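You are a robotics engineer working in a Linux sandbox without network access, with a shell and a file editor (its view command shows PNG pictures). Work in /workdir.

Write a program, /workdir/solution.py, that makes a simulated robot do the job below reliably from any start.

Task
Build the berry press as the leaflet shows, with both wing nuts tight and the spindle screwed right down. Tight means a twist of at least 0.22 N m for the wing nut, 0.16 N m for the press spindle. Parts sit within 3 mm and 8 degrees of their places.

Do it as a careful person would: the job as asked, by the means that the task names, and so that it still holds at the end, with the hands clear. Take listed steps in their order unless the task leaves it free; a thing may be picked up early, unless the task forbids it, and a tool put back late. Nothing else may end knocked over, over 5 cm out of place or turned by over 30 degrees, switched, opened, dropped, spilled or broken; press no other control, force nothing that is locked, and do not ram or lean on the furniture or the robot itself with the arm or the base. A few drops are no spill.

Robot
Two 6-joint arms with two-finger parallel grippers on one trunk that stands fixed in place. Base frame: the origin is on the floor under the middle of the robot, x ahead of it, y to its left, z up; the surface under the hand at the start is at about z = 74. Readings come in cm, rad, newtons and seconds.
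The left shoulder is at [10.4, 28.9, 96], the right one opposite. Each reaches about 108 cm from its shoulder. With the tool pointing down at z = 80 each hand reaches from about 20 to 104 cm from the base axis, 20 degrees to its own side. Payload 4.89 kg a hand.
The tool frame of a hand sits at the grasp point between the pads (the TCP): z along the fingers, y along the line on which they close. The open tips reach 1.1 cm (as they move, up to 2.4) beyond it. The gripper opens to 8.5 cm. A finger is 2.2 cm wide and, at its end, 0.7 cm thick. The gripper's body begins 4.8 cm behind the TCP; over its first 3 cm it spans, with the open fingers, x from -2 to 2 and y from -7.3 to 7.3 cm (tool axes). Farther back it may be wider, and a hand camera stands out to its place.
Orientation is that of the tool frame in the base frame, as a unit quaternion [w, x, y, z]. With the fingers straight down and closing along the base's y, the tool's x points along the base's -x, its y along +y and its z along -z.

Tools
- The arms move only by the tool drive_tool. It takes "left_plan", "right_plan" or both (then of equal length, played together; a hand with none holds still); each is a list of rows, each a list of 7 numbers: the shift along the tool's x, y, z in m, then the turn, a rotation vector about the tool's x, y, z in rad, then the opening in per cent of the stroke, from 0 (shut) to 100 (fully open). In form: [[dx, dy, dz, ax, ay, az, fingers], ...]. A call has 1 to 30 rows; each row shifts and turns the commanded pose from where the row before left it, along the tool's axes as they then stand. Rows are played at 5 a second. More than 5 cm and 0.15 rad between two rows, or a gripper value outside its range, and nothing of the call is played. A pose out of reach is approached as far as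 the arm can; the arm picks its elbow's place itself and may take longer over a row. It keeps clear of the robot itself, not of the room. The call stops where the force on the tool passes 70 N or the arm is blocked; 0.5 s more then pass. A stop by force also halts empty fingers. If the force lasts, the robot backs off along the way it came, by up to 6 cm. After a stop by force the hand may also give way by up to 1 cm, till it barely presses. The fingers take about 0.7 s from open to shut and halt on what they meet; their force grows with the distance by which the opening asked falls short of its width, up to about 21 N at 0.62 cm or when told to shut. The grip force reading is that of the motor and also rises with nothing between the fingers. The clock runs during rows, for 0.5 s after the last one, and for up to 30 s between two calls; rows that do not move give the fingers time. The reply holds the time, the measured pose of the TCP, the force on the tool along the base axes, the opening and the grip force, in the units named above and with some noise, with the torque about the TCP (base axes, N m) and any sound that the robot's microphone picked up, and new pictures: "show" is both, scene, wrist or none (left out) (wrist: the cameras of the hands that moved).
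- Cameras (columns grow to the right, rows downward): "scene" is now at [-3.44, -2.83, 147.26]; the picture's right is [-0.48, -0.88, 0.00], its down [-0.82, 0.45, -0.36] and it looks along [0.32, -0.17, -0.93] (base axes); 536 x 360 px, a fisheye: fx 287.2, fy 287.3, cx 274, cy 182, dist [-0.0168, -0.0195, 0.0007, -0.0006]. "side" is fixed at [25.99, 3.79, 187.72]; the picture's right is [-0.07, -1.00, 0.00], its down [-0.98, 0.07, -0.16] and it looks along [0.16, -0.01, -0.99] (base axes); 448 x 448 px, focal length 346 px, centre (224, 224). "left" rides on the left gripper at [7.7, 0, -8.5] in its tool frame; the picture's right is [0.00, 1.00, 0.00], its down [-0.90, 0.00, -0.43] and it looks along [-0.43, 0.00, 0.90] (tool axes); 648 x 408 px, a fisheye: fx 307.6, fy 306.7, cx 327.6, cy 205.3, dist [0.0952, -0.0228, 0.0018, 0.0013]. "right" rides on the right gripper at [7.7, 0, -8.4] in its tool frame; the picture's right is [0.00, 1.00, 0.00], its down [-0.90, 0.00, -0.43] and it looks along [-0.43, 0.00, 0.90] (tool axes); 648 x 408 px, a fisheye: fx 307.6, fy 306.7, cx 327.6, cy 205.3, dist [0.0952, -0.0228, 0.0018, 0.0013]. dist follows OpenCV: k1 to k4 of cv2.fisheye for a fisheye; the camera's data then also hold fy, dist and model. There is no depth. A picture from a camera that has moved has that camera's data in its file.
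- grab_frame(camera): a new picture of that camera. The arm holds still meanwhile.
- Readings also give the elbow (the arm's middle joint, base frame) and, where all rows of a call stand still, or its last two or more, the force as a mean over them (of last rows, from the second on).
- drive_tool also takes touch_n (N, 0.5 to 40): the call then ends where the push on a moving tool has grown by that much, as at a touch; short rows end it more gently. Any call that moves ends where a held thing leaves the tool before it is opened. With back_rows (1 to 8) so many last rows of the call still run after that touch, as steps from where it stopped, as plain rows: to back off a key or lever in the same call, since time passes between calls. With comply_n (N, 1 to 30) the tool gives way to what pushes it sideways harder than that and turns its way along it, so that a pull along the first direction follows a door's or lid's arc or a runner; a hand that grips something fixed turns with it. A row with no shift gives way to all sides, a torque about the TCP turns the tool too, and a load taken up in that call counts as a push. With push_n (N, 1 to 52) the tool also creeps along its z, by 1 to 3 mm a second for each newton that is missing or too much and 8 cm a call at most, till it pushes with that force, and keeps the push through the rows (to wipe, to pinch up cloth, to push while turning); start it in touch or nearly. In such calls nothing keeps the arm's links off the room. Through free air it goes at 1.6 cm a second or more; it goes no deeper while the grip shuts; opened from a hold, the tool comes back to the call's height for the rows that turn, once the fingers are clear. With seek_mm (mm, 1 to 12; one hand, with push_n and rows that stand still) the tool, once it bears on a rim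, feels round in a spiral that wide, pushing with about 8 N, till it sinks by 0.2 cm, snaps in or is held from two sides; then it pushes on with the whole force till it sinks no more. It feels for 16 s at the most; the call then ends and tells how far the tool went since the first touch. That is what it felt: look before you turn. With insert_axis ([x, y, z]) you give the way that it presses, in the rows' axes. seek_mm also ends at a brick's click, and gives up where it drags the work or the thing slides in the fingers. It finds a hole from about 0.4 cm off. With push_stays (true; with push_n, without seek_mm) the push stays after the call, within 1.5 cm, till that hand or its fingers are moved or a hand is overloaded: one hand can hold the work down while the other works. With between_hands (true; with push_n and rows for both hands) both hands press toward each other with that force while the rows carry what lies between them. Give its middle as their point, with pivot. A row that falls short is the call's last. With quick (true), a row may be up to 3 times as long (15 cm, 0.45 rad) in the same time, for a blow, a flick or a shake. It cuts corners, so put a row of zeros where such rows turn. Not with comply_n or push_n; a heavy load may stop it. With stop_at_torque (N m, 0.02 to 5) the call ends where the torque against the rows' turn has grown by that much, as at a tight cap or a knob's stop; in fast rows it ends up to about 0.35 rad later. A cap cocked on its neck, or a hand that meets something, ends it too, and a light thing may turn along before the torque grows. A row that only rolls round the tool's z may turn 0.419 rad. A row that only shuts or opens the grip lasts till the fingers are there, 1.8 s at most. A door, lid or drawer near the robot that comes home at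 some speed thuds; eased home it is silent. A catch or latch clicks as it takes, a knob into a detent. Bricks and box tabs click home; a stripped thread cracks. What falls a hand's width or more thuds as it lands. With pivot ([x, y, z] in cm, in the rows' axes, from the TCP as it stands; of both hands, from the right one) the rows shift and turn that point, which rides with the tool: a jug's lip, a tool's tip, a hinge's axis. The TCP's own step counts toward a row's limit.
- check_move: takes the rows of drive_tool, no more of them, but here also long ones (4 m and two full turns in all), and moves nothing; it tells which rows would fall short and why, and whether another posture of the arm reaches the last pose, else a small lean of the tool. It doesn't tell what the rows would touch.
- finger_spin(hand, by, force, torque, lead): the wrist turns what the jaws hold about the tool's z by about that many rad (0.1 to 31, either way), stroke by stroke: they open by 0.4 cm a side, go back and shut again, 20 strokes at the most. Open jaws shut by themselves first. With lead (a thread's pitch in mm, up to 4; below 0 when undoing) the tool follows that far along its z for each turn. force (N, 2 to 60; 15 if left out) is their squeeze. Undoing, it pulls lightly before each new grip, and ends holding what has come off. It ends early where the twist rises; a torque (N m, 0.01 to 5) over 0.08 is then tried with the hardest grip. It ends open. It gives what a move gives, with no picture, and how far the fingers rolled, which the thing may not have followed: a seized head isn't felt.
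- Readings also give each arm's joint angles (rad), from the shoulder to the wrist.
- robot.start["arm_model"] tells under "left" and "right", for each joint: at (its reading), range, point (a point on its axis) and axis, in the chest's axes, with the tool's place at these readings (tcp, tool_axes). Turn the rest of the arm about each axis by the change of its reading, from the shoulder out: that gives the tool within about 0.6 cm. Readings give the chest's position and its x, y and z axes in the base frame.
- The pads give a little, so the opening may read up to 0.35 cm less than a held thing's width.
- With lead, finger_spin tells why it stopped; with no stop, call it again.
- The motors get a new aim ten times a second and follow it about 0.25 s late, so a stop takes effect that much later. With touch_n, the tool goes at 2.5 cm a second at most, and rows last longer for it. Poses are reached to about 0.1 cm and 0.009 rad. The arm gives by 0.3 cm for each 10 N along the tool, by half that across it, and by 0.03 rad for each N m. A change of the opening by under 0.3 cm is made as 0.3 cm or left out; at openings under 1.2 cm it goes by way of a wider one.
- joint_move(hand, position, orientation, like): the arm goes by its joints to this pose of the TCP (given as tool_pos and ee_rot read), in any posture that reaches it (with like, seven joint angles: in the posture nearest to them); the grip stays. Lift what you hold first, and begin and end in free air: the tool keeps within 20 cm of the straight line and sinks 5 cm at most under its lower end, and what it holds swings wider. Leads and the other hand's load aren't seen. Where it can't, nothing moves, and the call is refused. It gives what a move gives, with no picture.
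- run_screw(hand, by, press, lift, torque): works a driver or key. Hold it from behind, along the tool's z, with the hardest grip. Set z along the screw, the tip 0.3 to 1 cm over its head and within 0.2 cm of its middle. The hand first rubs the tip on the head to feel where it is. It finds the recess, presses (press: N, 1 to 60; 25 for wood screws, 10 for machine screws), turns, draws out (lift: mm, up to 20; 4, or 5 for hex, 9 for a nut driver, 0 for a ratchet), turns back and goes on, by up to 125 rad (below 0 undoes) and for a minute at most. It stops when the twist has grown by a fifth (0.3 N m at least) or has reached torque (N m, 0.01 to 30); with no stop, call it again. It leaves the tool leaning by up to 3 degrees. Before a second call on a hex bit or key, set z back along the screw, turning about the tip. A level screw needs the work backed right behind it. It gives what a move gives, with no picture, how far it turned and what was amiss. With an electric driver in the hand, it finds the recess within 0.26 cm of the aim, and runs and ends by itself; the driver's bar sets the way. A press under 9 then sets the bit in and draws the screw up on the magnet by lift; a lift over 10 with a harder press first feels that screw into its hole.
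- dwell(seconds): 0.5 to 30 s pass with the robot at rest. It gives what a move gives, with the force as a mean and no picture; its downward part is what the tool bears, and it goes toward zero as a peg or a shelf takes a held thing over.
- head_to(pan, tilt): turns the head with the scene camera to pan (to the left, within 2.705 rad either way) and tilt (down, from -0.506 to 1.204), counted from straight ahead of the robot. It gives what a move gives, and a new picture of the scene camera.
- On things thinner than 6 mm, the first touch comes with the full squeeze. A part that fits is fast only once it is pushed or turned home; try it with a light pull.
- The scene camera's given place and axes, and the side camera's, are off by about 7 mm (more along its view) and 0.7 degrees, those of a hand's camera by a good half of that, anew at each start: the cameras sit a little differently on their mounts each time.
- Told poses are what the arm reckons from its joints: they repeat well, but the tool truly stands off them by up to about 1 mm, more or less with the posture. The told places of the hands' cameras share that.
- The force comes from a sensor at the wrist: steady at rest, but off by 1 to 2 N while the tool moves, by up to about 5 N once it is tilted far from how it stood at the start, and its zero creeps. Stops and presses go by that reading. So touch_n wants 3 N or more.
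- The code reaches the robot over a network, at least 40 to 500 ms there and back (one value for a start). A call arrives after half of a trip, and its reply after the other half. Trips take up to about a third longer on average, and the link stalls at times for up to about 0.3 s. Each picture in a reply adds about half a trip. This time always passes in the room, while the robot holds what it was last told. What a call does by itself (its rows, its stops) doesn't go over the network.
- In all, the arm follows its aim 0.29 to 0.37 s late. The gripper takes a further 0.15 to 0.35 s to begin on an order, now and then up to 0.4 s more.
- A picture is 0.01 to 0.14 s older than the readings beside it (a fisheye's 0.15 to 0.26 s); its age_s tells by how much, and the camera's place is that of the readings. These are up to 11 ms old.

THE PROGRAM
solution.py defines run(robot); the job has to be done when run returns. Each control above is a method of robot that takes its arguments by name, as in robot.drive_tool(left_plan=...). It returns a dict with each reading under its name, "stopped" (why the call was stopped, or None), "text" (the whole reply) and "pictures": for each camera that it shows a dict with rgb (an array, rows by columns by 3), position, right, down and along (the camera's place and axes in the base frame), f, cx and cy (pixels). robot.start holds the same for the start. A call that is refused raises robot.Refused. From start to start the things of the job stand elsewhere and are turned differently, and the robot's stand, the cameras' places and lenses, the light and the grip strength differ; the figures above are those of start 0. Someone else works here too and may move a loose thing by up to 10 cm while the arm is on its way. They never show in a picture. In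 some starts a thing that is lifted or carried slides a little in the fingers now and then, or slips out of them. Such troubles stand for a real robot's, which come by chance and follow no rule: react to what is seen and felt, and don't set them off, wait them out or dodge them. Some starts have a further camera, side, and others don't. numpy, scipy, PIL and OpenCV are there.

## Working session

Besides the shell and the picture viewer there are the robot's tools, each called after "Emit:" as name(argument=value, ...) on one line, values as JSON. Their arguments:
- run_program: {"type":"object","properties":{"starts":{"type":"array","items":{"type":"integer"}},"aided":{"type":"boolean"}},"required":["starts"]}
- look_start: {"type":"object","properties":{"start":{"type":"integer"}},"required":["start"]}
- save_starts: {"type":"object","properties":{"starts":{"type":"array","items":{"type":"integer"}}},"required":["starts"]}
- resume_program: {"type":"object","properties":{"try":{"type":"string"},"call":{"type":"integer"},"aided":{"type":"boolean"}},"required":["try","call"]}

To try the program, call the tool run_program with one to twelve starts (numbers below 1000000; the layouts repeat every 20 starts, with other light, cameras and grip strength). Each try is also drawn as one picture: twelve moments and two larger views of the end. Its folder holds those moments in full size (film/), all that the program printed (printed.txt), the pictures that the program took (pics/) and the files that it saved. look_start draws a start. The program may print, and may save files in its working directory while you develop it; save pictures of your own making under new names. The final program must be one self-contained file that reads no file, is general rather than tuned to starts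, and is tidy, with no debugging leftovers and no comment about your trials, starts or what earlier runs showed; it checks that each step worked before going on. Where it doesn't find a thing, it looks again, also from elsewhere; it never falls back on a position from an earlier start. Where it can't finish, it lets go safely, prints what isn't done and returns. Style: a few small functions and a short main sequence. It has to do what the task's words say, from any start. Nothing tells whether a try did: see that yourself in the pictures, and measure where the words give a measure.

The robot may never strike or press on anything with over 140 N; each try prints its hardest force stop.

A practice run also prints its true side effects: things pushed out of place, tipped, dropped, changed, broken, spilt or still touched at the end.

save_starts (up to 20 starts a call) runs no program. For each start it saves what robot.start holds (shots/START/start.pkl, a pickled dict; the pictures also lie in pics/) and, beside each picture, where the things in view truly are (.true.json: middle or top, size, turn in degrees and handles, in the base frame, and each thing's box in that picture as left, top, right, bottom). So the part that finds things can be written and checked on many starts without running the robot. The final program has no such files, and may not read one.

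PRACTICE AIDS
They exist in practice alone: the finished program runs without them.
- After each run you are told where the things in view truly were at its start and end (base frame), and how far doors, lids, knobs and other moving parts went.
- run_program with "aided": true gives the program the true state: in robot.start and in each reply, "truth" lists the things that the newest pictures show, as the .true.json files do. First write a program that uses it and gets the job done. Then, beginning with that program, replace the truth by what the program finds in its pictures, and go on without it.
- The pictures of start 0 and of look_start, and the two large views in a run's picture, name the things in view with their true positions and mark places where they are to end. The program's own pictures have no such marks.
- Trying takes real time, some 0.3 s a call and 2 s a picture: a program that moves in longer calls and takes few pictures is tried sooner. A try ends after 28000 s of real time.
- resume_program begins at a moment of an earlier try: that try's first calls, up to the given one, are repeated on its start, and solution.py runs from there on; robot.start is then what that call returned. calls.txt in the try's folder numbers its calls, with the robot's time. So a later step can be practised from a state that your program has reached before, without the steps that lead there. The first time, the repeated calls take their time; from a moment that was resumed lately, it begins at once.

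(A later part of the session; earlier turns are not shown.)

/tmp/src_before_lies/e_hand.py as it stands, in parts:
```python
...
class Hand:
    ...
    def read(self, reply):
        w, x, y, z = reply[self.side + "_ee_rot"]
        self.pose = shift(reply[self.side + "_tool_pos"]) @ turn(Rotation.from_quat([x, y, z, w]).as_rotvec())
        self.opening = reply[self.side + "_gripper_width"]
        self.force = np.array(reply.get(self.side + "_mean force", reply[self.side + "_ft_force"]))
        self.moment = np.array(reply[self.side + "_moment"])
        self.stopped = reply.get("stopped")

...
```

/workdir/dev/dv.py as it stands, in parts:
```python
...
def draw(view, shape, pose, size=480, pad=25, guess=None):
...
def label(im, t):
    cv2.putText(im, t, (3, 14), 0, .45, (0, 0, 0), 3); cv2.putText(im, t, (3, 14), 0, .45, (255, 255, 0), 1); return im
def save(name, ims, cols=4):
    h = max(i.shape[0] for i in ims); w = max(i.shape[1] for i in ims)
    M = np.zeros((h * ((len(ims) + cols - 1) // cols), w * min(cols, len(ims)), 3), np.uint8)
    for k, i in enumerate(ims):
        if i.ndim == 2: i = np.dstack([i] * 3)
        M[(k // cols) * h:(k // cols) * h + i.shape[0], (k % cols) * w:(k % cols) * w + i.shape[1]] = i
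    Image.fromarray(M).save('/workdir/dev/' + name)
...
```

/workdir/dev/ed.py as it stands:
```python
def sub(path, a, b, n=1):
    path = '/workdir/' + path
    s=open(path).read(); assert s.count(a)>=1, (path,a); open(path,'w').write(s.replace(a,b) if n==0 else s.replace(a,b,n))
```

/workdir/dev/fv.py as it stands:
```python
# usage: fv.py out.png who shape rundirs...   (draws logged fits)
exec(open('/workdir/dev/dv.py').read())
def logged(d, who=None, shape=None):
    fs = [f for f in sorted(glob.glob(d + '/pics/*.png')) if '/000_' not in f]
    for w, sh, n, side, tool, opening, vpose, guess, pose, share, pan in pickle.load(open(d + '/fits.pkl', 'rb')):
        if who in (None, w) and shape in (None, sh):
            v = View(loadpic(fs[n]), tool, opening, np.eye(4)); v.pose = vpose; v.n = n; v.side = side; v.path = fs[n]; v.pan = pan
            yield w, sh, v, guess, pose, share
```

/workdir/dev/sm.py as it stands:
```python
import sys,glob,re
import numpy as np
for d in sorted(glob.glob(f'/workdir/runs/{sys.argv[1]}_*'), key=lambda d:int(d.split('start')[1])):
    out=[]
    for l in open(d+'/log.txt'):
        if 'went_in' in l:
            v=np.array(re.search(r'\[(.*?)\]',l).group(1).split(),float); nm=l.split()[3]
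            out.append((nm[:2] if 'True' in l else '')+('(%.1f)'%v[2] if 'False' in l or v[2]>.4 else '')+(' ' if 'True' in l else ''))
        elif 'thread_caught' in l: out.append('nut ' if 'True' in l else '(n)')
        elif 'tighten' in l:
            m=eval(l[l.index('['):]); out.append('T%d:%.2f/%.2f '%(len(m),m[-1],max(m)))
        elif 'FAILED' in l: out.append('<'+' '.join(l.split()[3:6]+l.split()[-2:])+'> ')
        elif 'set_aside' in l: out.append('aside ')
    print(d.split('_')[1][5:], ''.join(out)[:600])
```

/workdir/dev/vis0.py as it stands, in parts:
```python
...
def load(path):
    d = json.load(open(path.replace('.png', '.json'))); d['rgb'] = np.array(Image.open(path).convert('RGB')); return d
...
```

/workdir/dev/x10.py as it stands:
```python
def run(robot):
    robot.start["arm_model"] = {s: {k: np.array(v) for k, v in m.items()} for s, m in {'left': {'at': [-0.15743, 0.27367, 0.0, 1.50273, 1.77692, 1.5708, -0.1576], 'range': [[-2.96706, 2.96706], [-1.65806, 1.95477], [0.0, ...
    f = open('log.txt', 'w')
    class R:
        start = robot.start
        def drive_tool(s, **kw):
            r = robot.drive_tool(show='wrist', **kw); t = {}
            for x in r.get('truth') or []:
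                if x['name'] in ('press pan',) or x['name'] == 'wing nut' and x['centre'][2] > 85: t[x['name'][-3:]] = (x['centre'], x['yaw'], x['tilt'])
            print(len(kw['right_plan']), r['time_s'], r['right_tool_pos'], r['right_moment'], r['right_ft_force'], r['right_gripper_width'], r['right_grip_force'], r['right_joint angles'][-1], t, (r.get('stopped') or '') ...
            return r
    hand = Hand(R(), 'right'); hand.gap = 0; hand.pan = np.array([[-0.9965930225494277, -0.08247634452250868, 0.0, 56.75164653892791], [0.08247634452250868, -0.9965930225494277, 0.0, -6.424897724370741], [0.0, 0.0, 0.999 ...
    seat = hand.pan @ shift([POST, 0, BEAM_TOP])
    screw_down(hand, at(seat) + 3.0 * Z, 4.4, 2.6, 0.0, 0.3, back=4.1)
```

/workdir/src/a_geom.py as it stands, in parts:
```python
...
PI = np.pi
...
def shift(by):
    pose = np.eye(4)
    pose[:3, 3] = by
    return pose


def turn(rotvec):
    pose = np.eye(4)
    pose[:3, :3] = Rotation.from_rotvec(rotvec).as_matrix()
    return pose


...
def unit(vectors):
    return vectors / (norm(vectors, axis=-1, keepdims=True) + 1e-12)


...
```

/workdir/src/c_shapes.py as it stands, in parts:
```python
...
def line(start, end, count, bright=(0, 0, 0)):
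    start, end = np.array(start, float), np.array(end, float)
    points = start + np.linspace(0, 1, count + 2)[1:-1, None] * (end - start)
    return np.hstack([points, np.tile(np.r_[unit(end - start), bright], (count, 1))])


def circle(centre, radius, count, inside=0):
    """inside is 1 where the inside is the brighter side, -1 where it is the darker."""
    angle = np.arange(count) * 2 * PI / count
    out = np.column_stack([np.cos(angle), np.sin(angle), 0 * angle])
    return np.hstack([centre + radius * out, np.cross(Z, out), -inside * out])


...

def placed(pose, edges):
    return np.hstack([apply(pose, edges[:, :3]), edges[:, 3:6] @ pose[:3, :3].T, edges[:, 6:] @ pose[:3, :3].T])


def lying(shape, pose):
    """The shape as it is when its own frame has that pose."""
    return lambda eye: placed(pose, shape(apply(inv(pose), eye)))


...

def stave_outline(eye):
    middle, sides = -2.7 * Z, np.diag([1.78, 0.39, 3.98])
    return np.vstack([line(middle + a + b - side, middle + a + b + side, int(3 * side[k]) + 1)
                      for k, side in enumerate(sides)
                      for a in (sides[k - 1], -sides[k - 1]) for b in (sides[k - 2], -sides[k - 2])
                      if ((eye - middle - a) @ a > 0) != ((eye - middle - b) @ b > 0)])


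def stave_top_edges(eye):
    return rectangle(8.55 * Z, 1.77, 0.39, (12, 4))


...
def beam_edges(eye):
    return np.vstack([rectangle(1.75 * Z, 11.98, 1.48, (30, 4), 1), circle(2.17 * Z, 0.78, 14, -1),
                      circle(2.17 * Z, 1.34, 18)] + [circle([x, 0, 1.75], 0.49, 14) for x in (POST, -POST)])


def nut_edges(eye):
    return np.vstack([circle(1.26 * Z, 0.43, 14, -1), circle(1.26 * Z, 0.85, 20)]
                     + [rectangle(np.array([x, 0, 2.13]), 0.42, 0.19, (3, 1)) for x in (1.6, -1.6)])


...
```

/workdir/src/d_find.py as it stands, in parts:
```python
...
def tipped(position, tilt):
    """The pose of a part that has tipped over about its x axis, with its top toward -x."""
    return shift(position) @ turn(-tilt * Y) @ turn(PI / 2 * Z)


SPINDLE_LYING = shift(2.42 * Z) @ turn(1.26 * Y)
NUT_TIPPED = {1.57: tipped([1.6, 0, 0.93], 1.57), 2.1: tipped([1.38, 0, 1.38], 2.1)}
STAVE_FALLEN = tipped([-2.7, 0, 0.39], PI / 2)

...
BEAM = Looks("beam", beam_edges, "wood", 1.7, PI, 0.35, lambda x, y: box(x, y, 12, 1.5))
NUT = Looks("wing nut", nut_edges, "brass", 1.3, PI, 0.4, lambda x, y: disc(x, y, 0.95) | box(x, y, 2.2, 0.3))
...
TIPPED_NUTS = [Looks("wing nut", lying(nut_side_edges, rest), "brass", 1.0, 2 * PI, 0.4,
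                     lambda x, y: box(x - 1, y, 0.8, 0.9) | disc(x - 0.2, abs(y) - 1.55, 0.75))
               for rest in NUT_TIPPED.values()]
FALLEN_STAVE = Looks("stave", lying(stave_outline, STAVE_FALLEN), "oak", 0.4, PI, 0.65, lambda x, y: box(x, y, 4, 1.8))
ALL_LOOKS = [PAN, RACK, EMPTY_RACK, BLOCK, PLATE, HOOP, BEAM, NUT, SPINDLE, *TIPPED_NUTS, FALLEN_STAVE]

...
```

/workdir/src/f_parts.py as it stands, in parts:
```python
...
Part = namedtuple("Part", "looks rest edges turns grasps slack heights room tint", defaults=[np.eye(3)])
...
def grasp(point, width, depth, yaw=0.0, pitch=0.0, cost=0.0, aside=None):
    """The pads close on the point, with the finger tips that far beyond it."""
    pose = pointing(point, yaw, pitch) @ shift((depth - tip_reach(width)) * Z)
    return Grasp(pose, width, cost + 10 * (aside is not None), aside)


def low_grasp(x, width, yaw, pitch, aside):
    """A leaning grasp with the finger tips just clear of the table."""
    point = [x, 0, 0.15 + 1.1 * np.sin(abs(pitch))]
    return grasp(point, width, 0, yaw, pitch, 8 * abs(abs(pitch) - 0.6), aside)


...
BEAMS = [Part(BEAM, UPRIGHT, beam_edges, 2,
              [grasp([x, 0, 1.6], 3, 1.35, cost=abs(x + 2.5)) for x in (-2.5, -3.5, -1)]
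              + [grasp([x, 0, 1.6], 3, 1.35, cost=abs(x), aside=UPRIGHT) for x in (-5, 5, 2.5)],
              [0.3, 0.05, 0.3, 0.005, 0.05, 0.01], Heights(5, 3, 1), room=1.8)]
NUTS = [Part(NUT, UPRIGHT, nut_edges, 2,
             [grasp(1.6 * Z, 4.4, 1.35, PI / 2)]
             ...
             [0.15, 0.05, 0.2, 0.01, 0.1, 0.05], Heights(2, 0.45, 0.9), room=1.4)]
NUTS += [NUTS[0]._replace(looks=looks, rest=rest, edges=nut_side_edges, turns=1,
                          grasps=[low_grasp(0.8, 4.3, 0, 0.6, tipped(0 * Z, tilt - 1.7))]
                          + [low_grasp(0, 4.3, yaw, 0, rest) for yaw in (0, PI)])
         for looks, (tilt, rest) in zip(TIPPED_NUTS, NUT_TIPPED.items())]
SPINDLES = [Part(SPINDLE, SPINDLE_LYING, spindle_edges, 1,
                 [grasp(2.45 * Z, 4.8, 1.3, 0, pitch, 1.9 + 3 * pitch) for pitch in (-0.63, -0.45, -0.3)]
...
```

```bash
cd /workdir && python dev/sm.py 025 | cut -c1-300; grep -B3 "left the tool" runs/025_start93/log.txt | cut -c1-130;  grep -v "force \[\|fit insert\|follow_press\|check:" runs/025_start81/log.txt | grep -v "sightings.* \(rack\|block\|plate\|hoop\|pan\|spindle\)" | awk '$1>115' | cut -c1-150 | sed 's/  */ /g'
```

```text
61 <the beam is was #66> be sp aside sp <the wing nut out #165> <the wing nut out #165> wi aside nut 
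62 be sp <the wing nut out #118> <the wing nut out #118> wi aside nut 
63 be sp <the wing nut out #118> <the wing nut out #118> nut 
73 be sp aside sp <the wing nut out #147> <the wing nut out #147> nut 
81 <the left hand way #71> be sp aside sp <the wing nut out #172> <the wing nut out #172> wi aside <the right hand way #217> wi aside wi aside wi aside <the right hand way #308> <the right hand way #308> <the wing nut was #315> <the wing nut was #332> wi aside wi aside <the wing nut was #387> <there
93 <the beam slipped out #73> <the beam slipped out #73> be sp aside sp <the wing nut out #172> <the wing nut out #172> nut 
 102.1 sightings #58 spindle v24 [[8.0, 53.6, -50.8, -85.3]]
 118.6 sightings #62 beam v25 [[6.0, 36.4, -9.9, 70.8]]
 123.6   fit pick beam_edges v26 [ 0.   -0.04 -0.06  0.    0.    0.08] 0.95 [36.46 -9.94 73.95] 
 129.4    #68 ['stopped in row 4 (right hand): the held thing left the tool; the commanded pose is now the measured one']
 134.3 sightings #63 beam v25 [[6.0, 25.7, 3.3, 76.2]]
 140.6 fit pick beam_edges v26 [ 0.05 0.06 -0.01 0. 0. 0.07] 0.97 [25.72 3.24 74.06] 
 147.0 pick #69 ('beam', 'left', 3.0, 0.0)
 148.9 #71 ['stopped in row 5 (left hand): the held thing left the tool; the commanded pose is now the measured one']
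 148.9 insert FAILED the left hand was stopped or lost its load on the way #71
 164.8 sightings #80 beam v30 [[6.0, 28.4, 3.3, 78.3]]
 164.8 sightings #80 wing nut v30 [[7.0, 33.0, -32.5, 112.5], [7.0, 28.3, -35.6, 82.2], [10.0, 87.7, -29.7, -15.2], [10.0, 55.5, 30.4, -161.6], [7.0, 
 184.6 sightings #85 beam v31 [[6.0, 28.5, 3.4, 78.2]]
 190.8 fit pick beam_edges v32 [0.02 0.06 0.04 0. 0. 0.11] 0.73 [28.51 3.38 74.46] 
 198.1 pick #91 ('beam', 'left', 3.0, 0.0)
 203.2 look_at_held #96 beam [ 0.04 -0.03 0.21 -0.15 -0.64 -0.21]
 209.1 went_in #98 beam True [-0.01 -0.02 0.29 -0.13 -0.32 -0.3 ] F [0.9 0.2 1.6]
 227.6 fit pick <lambda> v36 [-0.1 0.08 -0.02 0. 0. 0.36] 0.46 [ 44.03 -51.59 73.91] 
 234.8 pick #111 ('spindle', 'right', 4.76, 11.0)
 240.7 look_at_held #116 spindle [ 0.04 -0.01 0.14 0.34 -5.89 0.02]
 247.1 went_in #118 spindle True [ 0.05 0.02 -0.12 0.23 -0.1 -0.02] F [ 1.1 0.3 -0.3]
 250.1 set_aside #120 
 268.8 sightings #130 wing nut v42 [[7.0, 33.1, -32.4, 114.1], [7.0, 28.4, -35.6, 81.9], [7.0, 89.7, -63.2, 64.1], [7.0, 89.5, -20.5, 46.8], [10.0, 89
 291.9 fit pick <lambda> v44 [-0. 0.01 -0.02 0. 0. 0.69] 0.47 [ 56.47 -52.08 73.84] 
 298.9 pick #140 ('spindle', 'right', 4.76, 0.5)
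 311.1 look_at_held #146 spindle [-0.02 0.08 -0.06 2.35 1.87 0.02]
 317.4 went_in #148 spindle True [-0.05 0.04 -0.32 0.22 -0.29 0.1 ] F [ 2.7 1.5 -1.2]
 335.4 sightings #157 wing nut v47 [[7.0, 28.4, -35.6, 81.7], [7.0, 33.0, -32.5, 116.2]]
 343.7 fit pick nut_edges v48 [ 0.05 0.01 0. 0. 0. -1.35] 0.88 [ 33.08 -32.49 73.97] 
 350.9 pick #163 ('wing nut', 'right', 4.37, 0.0)
 357.2 DROPPED wing nut 4.006098655285875
 362.4 look_at_held FAILED the wing nut slipped out #172
 362.4 insert FAILED the wing nut slipped out #172
 368.9 sightings #176 wing nut v51 [[7.0, 28.3, -35.6, 82.1], [9.0, 35.6, -27.7, 75.5]]
 376.6 fit pick nut_edges v52 [ 0.03 0.08 -0.01 0. 0. 0.08] 0.92 [ 28.38 -35.61 73.98] 
 383.6 pick #186 ('wing nut', 'right', 4.37, 10.6)
 390.0 look_at_held #191 wing nut [-0.04 0.01 -0.57 -0.53 0.55 0.65]
 393.9 went_in #193 wing nut True [-0.03 -0.02 -0.08 -0.15 -0.08 0.24] F [-0.4 -0.7 1.2]
 396.7 set_aside #195 
 414.6 sightings #205 wing nut v58 [[7.0, 56.0, -51.9, 83.4], [9.0, 35.7, -27.7, 64.9], [9.0, 89.4, 27.2, 4.7], [10.0, 90.7, 37.7, -4.5], [10.0, 88.9,
 427.8 sightings #209 wing nut v59 [[7.0, 55.9, -51.9, 82.5]]
 435.2 fit pick nut_edges v60 [ 0.04 0.05 -0. 0. 0. -0.3 ] 0.92 [ 55.95 -51.98 73.98] 
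 442.4 pick #215 ('wing nut', 'right', 4.37, 0.0)
 444.4 #217 ['heard: thud', 'stopped in row 5 (right hand): the held thing left the tool; the commanded pose is now the measured one']
 444.4 insert FAILED the right hand was stopped or lost its load on the way #217
 449.5 sightings #221 wing nut v61 [[9.0, 35.7, -27.8, 66.5]]
 458.3 fit pick <lambda> v62 [-0.01 -0.09 -0.01 0. 0. 3.34] 0.36 [ 35.77 -27.86 73.89] 
 465.5 pick #228 ('wing nut', 'right', 4.25, 14.8)
 472.8 look_at_held #233 wing nut [ 0.04 0.34 -0.39 -0.26 -1.49 6.36]
 476.6 went_in #235 wing nut True [-0.02 0.21 -0.05 -0.11 0.04 -0.09] F [ 0.1 -0.5 2.2]
 479.8 set_aside #237 
 500.0 sightings #247 wing nut v68 [[9.0, 58.3, -46.9, 166.5], [9.0, 55.6, -39.6, -29.7], [10.0, 47.9, 29.2, -67.0], [10.0, 89.2, -55.6, 4.4], [7.0, 8
 512.8 sightings #251 wing nut v69 [[9.0, 58.3, -46.9, 163.6], [9.0, 55.7, -39.6, -33.8]]
 525.4 fit pick <lambda> v70 [-0.05 -0.03 -0.01 0. 0. 2.35] 0.39 [ 58.36 -46.92 73.89] 
 532.4 pick #258 ('wing nut', 'right', 4.21, 14.8)
 540.5 look_at_held #263 wing nut [-0.06 0.09 -0.09 -0.25 0.2 6.3 ]
 544.2 went_in #265 wing nut True [ 0.06 -0.03 0.05 0.14 0.02 0.07] F [ 0.8 -0.4 1.7]
 547.2 set_aside #267 
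 553.3 sightings #271 wing nut v73 [[9.0, 55.6, -39.8, -29.4], [10.0, 56.1, -51.9, -59.5]]
 564.7 fit pick <lambda> v74 [ 0.04 0.06 -0.01 0. 0. -0.64] 0.44 [ 55.7 -39.76 73.92] 
 571.9 pick #277 ('wing nut', 'right', 4.25, 14.8)
 576.9 look_at_held #282 wing nut [ 0.05 0.04 0.04 -0.21 3.68 7.55]
 581.0 went_in #284 wing nut True [ 0.07 -0.21 -0.02 0.07 -0.11 0.05] F [ 0.8 -0.3 1.2]
 584.0 set_aside #286 
 605.3 sightings #296 wing nut v80 [[9.0, 56.0, -51.7, -64.8], [9.0, 55.9, -39.8, -25.2], [7.0, 89.9, 30.9, 95.6], [9.0, 89.6, 33.4, -1.1], [7.0, 88.9
 618.8 sightings #300 wing nut v81 [[9.0, 56.0, -51.7, -67.6], [9.0, 55.8, -40.0, -24.1]]
 627.1 fit pick <lambda> v82 [-0.07 0. -0.01 0. 0. 2.77] 0.34 [ 55.99 -51.61 74.03] 
 634.2 pick #306 ('wing nut', 'right', 4.25, 14.8)
 638.6 #308 ['heard: thud', 'stopped in row 15 (right hand): the held thing left the tool; the commanded pose is now the measured one']
 638.6 insert FAILED the right hand was stopped or lost its load on the way #308
 638.6 set_aside FAILED the right hand was stopped or lost its load on the way #308
 643.9 sightings #312 wing nut v83 [[9.0, 55.9, -39.8, -26.5]]
 652.6 fit pick <lambda> v84 [ 0.11 -0.01 -0. 0. 0. 2.28] 0.30 [ 56.02 -39.9 73.95] 
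 652.6 pick FAILED the wing nut is no longer where it was #315
 671.8 sightings #325 wing nut v88 [[9.0, 55.9, -39.8, -27.6], [9.0, 62.3, -64.3, 168.8], [10.0, 89.0, -22.5, -1.7], [7.0, 89.7, 33.8, 90.6], [7.0, 89
 684.6 sightings #329 wing nut v89 [[9.0, 55.9, -39.8, -25.8]]
 693.5 fit pick <lambda> v90 [-0.05 -0.06 -0. 0. 0. 2.64] 0.30 [ 55.84 -39.87 73.93] 
 693.5 pick FAILED the wing nut is no longer where it was #332
 699.9 sightings #336 wing nut v91 [[9.0, 62.1, -64.7, 171.9]]
 711.0 fit pick <lambda> v92 [-0.08 0.03 -0.02 0. 0. 3.72] 0.39 [ 62.15 -64.7 73.9 ] 
 718.2 pick #342 ('wing nut', 'right', 4.21, 14.8)
 726.2 look_at_held #347 wing nut [-0.01 0.1 -0.14 -0.21 0.17 7.2 ]
 730.1 went_in #349 wing nut True [-0.05 -0.02 -0.06 0.02 -0.2 0.1 ] F [ 0.9 -0.2 1.3]
 733.3 set_aside #351 
 752.2 sightings #361 wing nut v98 [[9.0, 55.9, -51.8, -55.7], [9.0, 55.8, -39.8, -25.1], [10.0, 88.7, 31.3, -15.2], [10.0, 57.0, 30.3, -159.0]]
 764.9 sightings #365 wing nut v99 [[9.0, 56.0, -51.8, -57.8], [10.0, 55.5, -39.6, -40.3]]
 772.5 fit pick <lambda> v100 [-0.07 0.01 -0.01 0. 0. 2.73] 0.39 [ 55.92 -51.75 73.98] 
 779.5 pick #371 ('wing nut', 'right', 4.25, 14.8)
 784.7 look_at_held #376 wing nut [ 0.09 0.36 -0.38 -0.61 -0.49 6.07]
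 788.6 went_in #378 wing nut True [-0.03 0.13 -0.06 -0.3 -0.03 -0.18] F [ 0.7 -0.3 1.5]
 791.7 set_aside #380 
 797.8 sightings #384 wing nut v103 [[9.0, 55.9, -39.9, -25.8], [10.0, 56.1, -51.9, -55.7]]
 806.3 fit pick <lambda> v104 [-0.04 -0.04 -0.02 0. 0. 1.93] 0.27 [ 55.89 -39.88 73.91] 
 806.3 pick FAILED the wing nut is no longer where it was #387
 806.3 mount FAILED there is no wing nut to be seen and taken #387
 811.9 end
```

```bash
cd /workdir && cat > dev/t19.py <<'E'
exec(open('/workdir/dev/fv.py').read())
ims=[]
L=list(logged('runs/025_start81'))
for n in (62,64,70,72,74,76,92,94):
    w,sh,v,g,p,share=[l for l in L if l[2].n==n][0]
    ims.append(label(draw(v,TIPPED_NUTS[0].edges if w=='pick' else nut_side_edges,p if w=='pick' else g,380,25),'%s %d %.2f'%(w,n,share)))
save('o.png',ims[::2]+ims[1::2],4)
E
python dev/t19.py
```

```text
(no output)
```

View /workdir/dev/o.png

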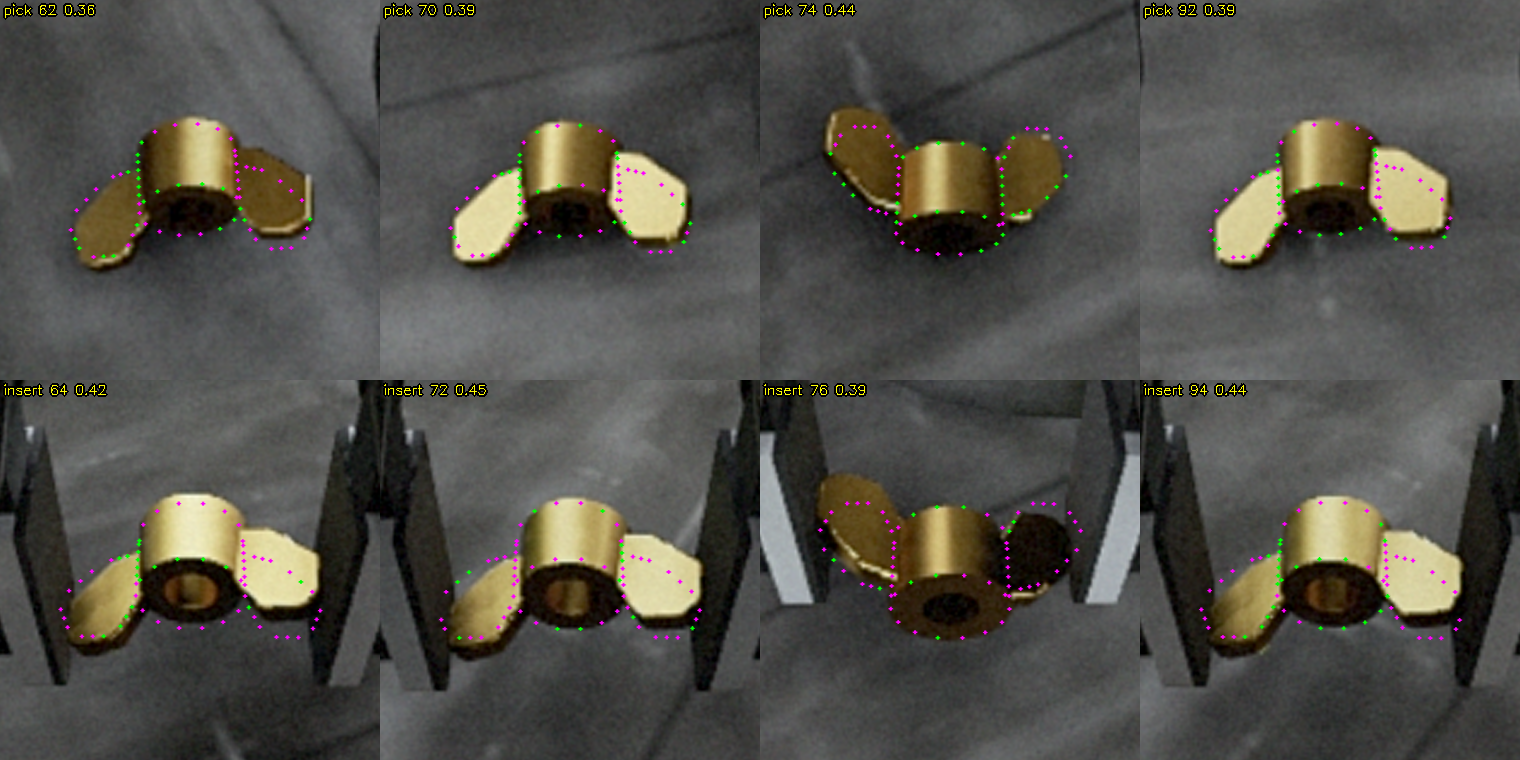

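```bash
cd /workdir && python - <<'E'
exec(open('dev/ed.py').read())
s=open('src/c_shapes.py').read()
a=s.index('def stave_outline'); b=s.index('def stave_top_edges')
s=s[:a]+'''def stave_outline(eye):
    return cuboid(eye, -2.7 * Z, [1.78, 0.39, 3.98])


'''+s[b:]
s=s.replace('''def placed(pose, edges):''','''def cuboid(eye, middle, halves):
    """The outline of a cuboid."""
    sides = np.diag(halves)
    return np.vstack([line(middle + a + b - side, middle + a + b + side, int(3 * side[k]) + 1)
                      for k, side in enumerate(sides)
                      for a in (sides[k - 1], -sides[k - 1]) for b in (sides[k - 2], -sides[k - 2])
                      if ((eye - middle - a) @ a > 0) != ((eye - middle - b) @ b > 0)])


def placed(pose, edges):''')
s=s.replace('circle(2.17 * Z, 1.34, 18)]','circle(2.17 * Z, 1.34, 40)]')
s=s.replace('''def nut_edges(eye):''','''def beam_outline(eye):
    """The beam seen from the side or from below."""
    ring = circle(2.17 * Z, 1.34, 40) if unit(eye)[2] > -0.6 else circle(0 * Z, 0.85, 20, -1)
    return np.vstack([cuboid(eye, 0.875 * Z, [11.98, 1.48, 0.86]), ring])


def nut_edges(eye):''')
open('src/c_shapes.py','w').write(s)
D='src/d_find.py'
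sub(D,'''NUT_TIPPED = {1.57: tipped([1.6, 0, 0.93], 1.57), 2.1: tipped([1.38, 0, 1.38], 2.1)}
''','''NUT_TIPPED = [tipped([1.6, 0, 0.93], PI / 2) @ turn(roll * Z) for roll in (0.36, -0.36)] + [tipped([1.38, 0, 1.38], 2.1)]
BEAM_ROLLED = [rolled(1.5, PI / 2), rolled(1.5, -PI / 2), rolled(1.3, PI)]
''')
sub(D,'''

SPINDLE_LYING =''','''

def rolled(height, angle):
    """The pose of the beam when it is rolled about its length, with its middle at that height."""
    return shift(height * Z) @ turn(angle * X) @ shift(-0.875 * Z)


SPINDLE_LYING =''')
sub(D,'for rest in NUT_TIPPED.values()]\n','''for rest in NUT_TIPPED]
ROLLED_BEAMS = [BEAM._replace(edges=lying(beam_outline, rest), merit=0.42) for rest in BEAM_ROLLED]
''')
sub(D,'*TIPPED_NUTS, FALLEN','*TIPPED_NUTS, *ROLLED_BEAMS, FALLEN')
s=open('src/f_parts.py').read()
a=s.index('NUTS += '); b=s.index('SPINDLES = ')
s=s[:a]+'''NUTS += [NUTS[0]._replace(looks=looks, rest=rest, edges=nut_side_edges, turns=1,
                          grasps=[low_grasp(x, 4.3, 0, pitch, tipped(0.4 * Z, 0.47))])
         for looks, rest, (x, pitch) in zip(TIPPED_NUTS, NUT_TIPPED, [(0, 0), (0, 0), (0.7, 0.55)])]
'''+s[b:]
s=s.replace('NUTS = [Part(NUT,','''BEAMS += [BEAMS[0]._replace(looks=looks, rest=rest, edges=beam_outline, turns=1,
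                            grasps=[grasp([x, 0, top], width, 1.4, yaw, aside=aside) for x in (-3, 3) for yaw in (0, PI)])
          for looks, rest, (top, width, aside) in zip(ROLLED_BEAMS, BEAM_ROLLED, [
              (3, 1.75, rolled(1.8, 0.8)), (3, 1.75, rolled(1.8, -0.8)), (2.2, 3, rolled(6.5, 2.0))])]
NUTS = [Part(NUT,''')
open('src/f_parts.py','w').write(s)
import pickle
print(pickle.load(open('shots/0/start.pkl','rb'))['arm_model']['right']['range'])
E
grep -l "DROPPED beam" runs/022_*/log.txt | while read f; do echo $f $(grep -A12 "DROPPED beam" $f | grep -c BEAM) $(awk '/DROPPED beam/{f=1} f&&/sightings.*BEAM/{print $5,$6,$7,$8}' $f | head -3); done
```

```text
[[-2.96706, 2.96706], [-1.65806, 1.95477], [0.0, 0.0], [0.03491, 2.86234], [-1.15192, 4.76475], [-2.96706, 2.96706], [-3.05433, 3.05433]]
runs/022_start60/log.txt 2 v108 [[23.9, -1.3, 115.5]] v109 [[23.8, -1.3, 114.9]]
runs/022_start61/log.txt 2 v110 [[25.8, 3.3, 76.2]] v111 [[25.8, 3.3, 76.1]]
runs/022_start62/log.txt 2 v112 [[24.6, -1.5, 75.6]] v113 [[24.6, -1.5, 75.6]]
runs/022_start63/log.txt 2 v102 [[31.2, -11.9, 89.9]] v103 [[31.1, -11.9, 89.9]]
runs/022_start66/log.txt 2 v108 [[41.1, -5.9, 100.2]] v109 [[41.2, -6.0, 100.2]]
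runs/022_start68/log.txt 3 v102 [[24.5, -6.9, 72.9]] v103 [] v107 [[24.4, -6.6, 73.0]]
runs/022_start69/log.txt 3 v110 [[29.2, 1.0, 100.1]] v111 [] v115 [[29.3, 1.6, 100.3]]
runs/022_start73/log.txt 2 v102 [[31.8, -8.2, 75.9]] v103 [[31.8, -8.2, 76.0]]
```

```bash
cd /workdir && wc -l src/*.py && cat src/a_geom.py src/b_vision.py
```

```text
   90 src/a_geom.py
  134 src/b_vision.py
  147 src/c_shapes.py
  123 src/d_find.py
  118 src/e_hand.py
   65 src/f_parts.py
  398 src/g_job.py
 1075 total
"""Builds the berry press: staves, plate, hoop, beam, wing nuts, spindle.

Lengths are in cm, angles in rad, and poses are 4 x 4 matrices in the base frame.
"""
from collections import namedtuple

import cv2
import numpy as np
from numpy.linalg import inv, norm
from scipy.ndimage import binary_dilation, grey_dilation, map_coordinates
from scipy.optimize import least_squares
from scipy.spatial.transform import Rotation

X, Y, Z = np.eye(3)
PI = np.pi
TABLE = 74.0


class Failed(Exception):
    """A step could not be done."""


# ---------------------------------------------------------------- poses

def shift(by):
    pose = np.eye(4)
    pose[:3, 3] = by
    return pose


def turn(rotvec):
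    pose = np.eye(4)
    pose[:3, :3] = Rotation.from_rotvec(rotvec).as_matrix()
    return pose


def nudge(change):
    return shift(change[:3]) @ turn(change[3:])


def level(position, yaw=0.0):
    return shift(position) @ turn(yaw * Z)


def around(position, count):
    return np.array([level(position, 2 * PI * k / count) for k in range(count)])


def at(pose):
    return pose[:3, 3].copy()


def distance(one, other):
    return norm(at(one) - at(other))


def yaw_of(pose):
    return np.arctan2(-pose[0, 1], pose[1, 1])


def rotvec_of(pose):
    return Rotation.from_matrix(pose[:3, :3]).as_rotvec()


def apply(pose, points):
    return np.asarray(points) @ pose[:3, :3].T + pose[:3, 3]


def wrap(angle, period=2 * PI):
    return (angle + period / 2) % period - period / 2


def unit(vectors):
    return vectors / (norm(vectors, axis=-1, keepdims=True) + 1e-12)


def pointing(position, yaw=0.0, pitch=0.0):
    """A tool pose with the fingers down; a positive pitch lowers the camera's side."""
    return level(position, yaw) @ turn((PI - pitch) * Y)


def raised(pose, height):
    return shift((height - pose[2, 3]) * Z) @ pose


def tip_reach(opening):
    """How far the finger tips stand out beyond the TCP."""
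    return np.sqrt(5.7 ** 2 - (opening / 2 - 0.55) ** 2) - 3.3


# ---------------------------------------------------------------- pictures

class View:
    """A picture of a hand camera, with the camera's pose corrected by its mount."""

    def __init__(self, picture, tool, opening, mount):
        self.rgb, self.tool, self.opening = picture["rgb"], tool, opening
        self.smooth = cv2.GaussianBlur((self.rgb / np.float32(255)) ** 2.2, (0, 0), 0.6)
        self.focal = np.array([picture["f"], picture["fy"]])
        self.centre = np.array([picture["cx"], picture["cy"]])
        self.bulge = np.r_[np.array(picture["dist"])[::-1], 1.0]
        axes = np.column_stack([picture["right"], picture["down"], picture["along"]])
        self.told = shift(picture["position"]) @ turn(Rotation.from_matrix(axes).as_rotvec())
        self.pose = self.told @ mount

    def project(self, points):
        local = apply(inv(self.pose), points)
        angle = np.arctan2(norm(local[..., :2], axis=-1), local[..., 2])
        radius = angle * np.polyval(self.bulge, np.minimum(angle, 1.3) ** 2)
        return unit(local[..., :2]) * radius[..., None] * self.focal + self.centre

    def shows(self, points):
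        """Which points lie in the picture and not behind the gripper."""
        pixel = self.project(points)
        seen = np.all((pixel > 3) & (pixel < np.array(self.rgb.shape[1::-1]) - 4), axis=-1)
        eye = apply(inv(self.tool), at(self.pose))
        rays = apply(inv(self.tool), points) - eye
        for x in (-1.1, 0.0, 1.2):
            part = (x - eye[0]) / np.minimum(rays[..., 0], -1e-6)
            out = abs(eye[1] + part * rays[..., 1]) - self.opening / 2
            up = tip_reach(self.opening) - eye[2] - part * rays[..., 2]
            finger = (out > 0.03) & (up > -0.1) & ((out < 1.4) | (up > 3.9))
            seen &= ~((part < 1) & (finger | (up > 7)))
        return seen


def edge_peaks(view, edges, pose, reach):
    """Searches across each of the edges for steps in colour.

    Gives the visible edge points, their pixels and normals, and for each half pixel
    along a normal the strength of a step there and its exact offset.
    """
    edges = edges[view.shows(apply(pose, edges[:, :3]))]
    points = edges[:, :3]
    pixel = view.project(apply(pose, points))
    along = unit(view.project(apply(pose, points + 0.01 * edges[:, 3:6])) - pixel)
    normal = along[:, ::-1] * [-1, 1]
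    bright = np.sign(np.sum(normal * (view.project(apply(pose, points + 0.01 * edges[:, 6:])) - pixel), 1))
    steps = np.arange(-reach - 3, reach + 3.1, 0.5)
    spots = pixel[:, None] + steps[:, None] * normal[:, None]
    light = np.stack([map_coordinates(view.smooth[..., c], [spots[..., 1], spots[..., 0]], order=1, mode="nearest")
                      for c in range(3)], -1)
    tone = 255 * light ** (1 / 2.2)
    change = tone[:, 4:] - tone[:, :-4]
    contrast = norm(change, axis=-1) * (change.sum(-1) * bright[:, None] >= 0)
    slope = norm(light[:, 4:] - light[:, :-4], axis=-1)
    before, here, after = slope[:, :-4], slope[:, 2:-2], slope[:, 4:]
    is_peak = (here >= slope[:, 1:-3]) & (here > slope[:, 3:-1]) & (here >= before) & (here > after)
    strength = is_peak * (1 - np.exp(-(contrast[:, 2:-2] / 22) ** 2))
    offset = steps[4:-4] + (after - before) / np.maximum(2 * (2 * here - before - after), 1e-9)
    return points, pixel, normal, strength, np.where(is_peak, offset, 0)


def pixel_rates(view, pose, points, normal):
    """How far each edge point moves along its normal for each of six changes of pose."""
    pixel = view.project(apply(pose, points))
    return np.column_stack([np.sum(normal * (view.project(apply(pose @ nudge(1e-4 * step), points)) - pixel), 1)
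                            for step in np.eye(6)]) / 1e-4


def nearest_edges(view, edges, pose, reach):
    """The visible edge points, the pixels of the nearest steps, their normals and strengths."""
    points, pixel, normal, strength, offset = edge_peaks(view, edges, pose, reach)
    best = np.arange(len(points)), np.argmax(strength / (1 + (offset / reach) ** 2), axis=1)
    return points, pixel + offset[best][:, None] * normal, normal, strength[best]


def outline(shape, view, pose):
    return shape(apply(inv(pose), at(view.pose)))


def match(view, shape, pose):
    """The share of the shape's edges that lie on steps in the view."""
    points, found, _, strength = nearest_edges(view, outline(shape, view, pose), pose, 2)
    gap = norm(found - view.project(apply(pose, points)), axis=1)
    return np.sum((strength > 0.3) & (gap < 1.3)) / max(len(gap), 25)


def scan(views, shape, pose, slack):
    """Tries many poses within about the slack, and gives the one with most edges on steps."""
    rates, strengths, reach = [], [], 40
    for view in views:
        points, _, normal, strength, _ = edge_peaks(view, outline(shape, view, pose), pose, reach)
        rates.append(pixel_rates(view, pose, points, normal) * slack)
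        strengths.append(strength)
    rates, strengths = np.vstack(rates), np.vstack(strengths)
    rng, best = np.random.default_rng(0), np.zeros((1, 6))
    for spread, blur in ((1.0, 4.0), (0.4, 3.0), (0.2, 2.0), (0.08, 1.5), (0.04, 1.5)):
        cone = -abs(np.arange(-blur, blur + 0.1, 0.5))[None] / blur
        field = np.pad(grey_dilation(strengths, structure=cone), ((0, 0), (1, 1)))
        trials = best[rng.integers(len(best), size=2500)]
        trials = trials + rng.normal(size=trials.shape) * spread * rng.uniform(0.2, 1.3, (2500, 1)) * (slack > 0)
        trials = np.vstack([best, trials])
        cell = np.clip(np.rint(2 * trials @ rates.T).astype(int) + 2 * reach + 1, 0, 4 * reach + 2)
        score = field[np.arange(len(rates)), cell].sum(1) / max(len(rates), 1) - 0.004 * np.sum(trials ** 2, 1)
        best = trials[np.argsort(-score)[:40]]
    return pose @ nudge(best[0] * slack)


def fit(views, shape, guess, slack):
    """The pose near the guess at which the shape's edges match the views, and the share that match.

    The slack tells how far off the guess may be along and about each of the shape's axes.
    """
    slack = np.array(slack, float)
    pose = scan(views, shape, scan(views, shape, guess, slack), slack / 3)
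    for reach, scale in ((3, 1.5), (2, 0.8), (2, 0.5), (2, 0.4)):
        rates, gaps, strengths = [], [], []
        for view in views:
            points, found, normal, strength = nearest_edges(view, outline(shape, view, pose), pose, reach)
            rates.append(pixel_rates(view, pose, points, normal) * slack)
            gaps.append(np.sum(normal * (found - view.project(apply(pose, points))), 1))
            strengths.append(strength)
        rates, gaps, strengths = np.vstack(rates), np.hstack(gaps), np.hstack(strengths)
        gone = inv(guess) @ pose
        gone = np.r_[at(gone), rotvec_of(gone)] * slack / (slack ** 2 + 1e-12)
        step = np.zeros(6)
        for _ in range(6):
            weighted = rates.T * strengths / (scale ** 2 + (gaps - rates @ step) ** 2)
            step = np.linalg.solve(weighted @ rates + np.eye(6), weighted @ gaps - gone)
        pose = pose @ nudge(step * slack)
    return pose, np.sum((strengths > 0.3) & (abs(gaps - rates @ step) < 0.9)) / max(len(gaps), 25)
```

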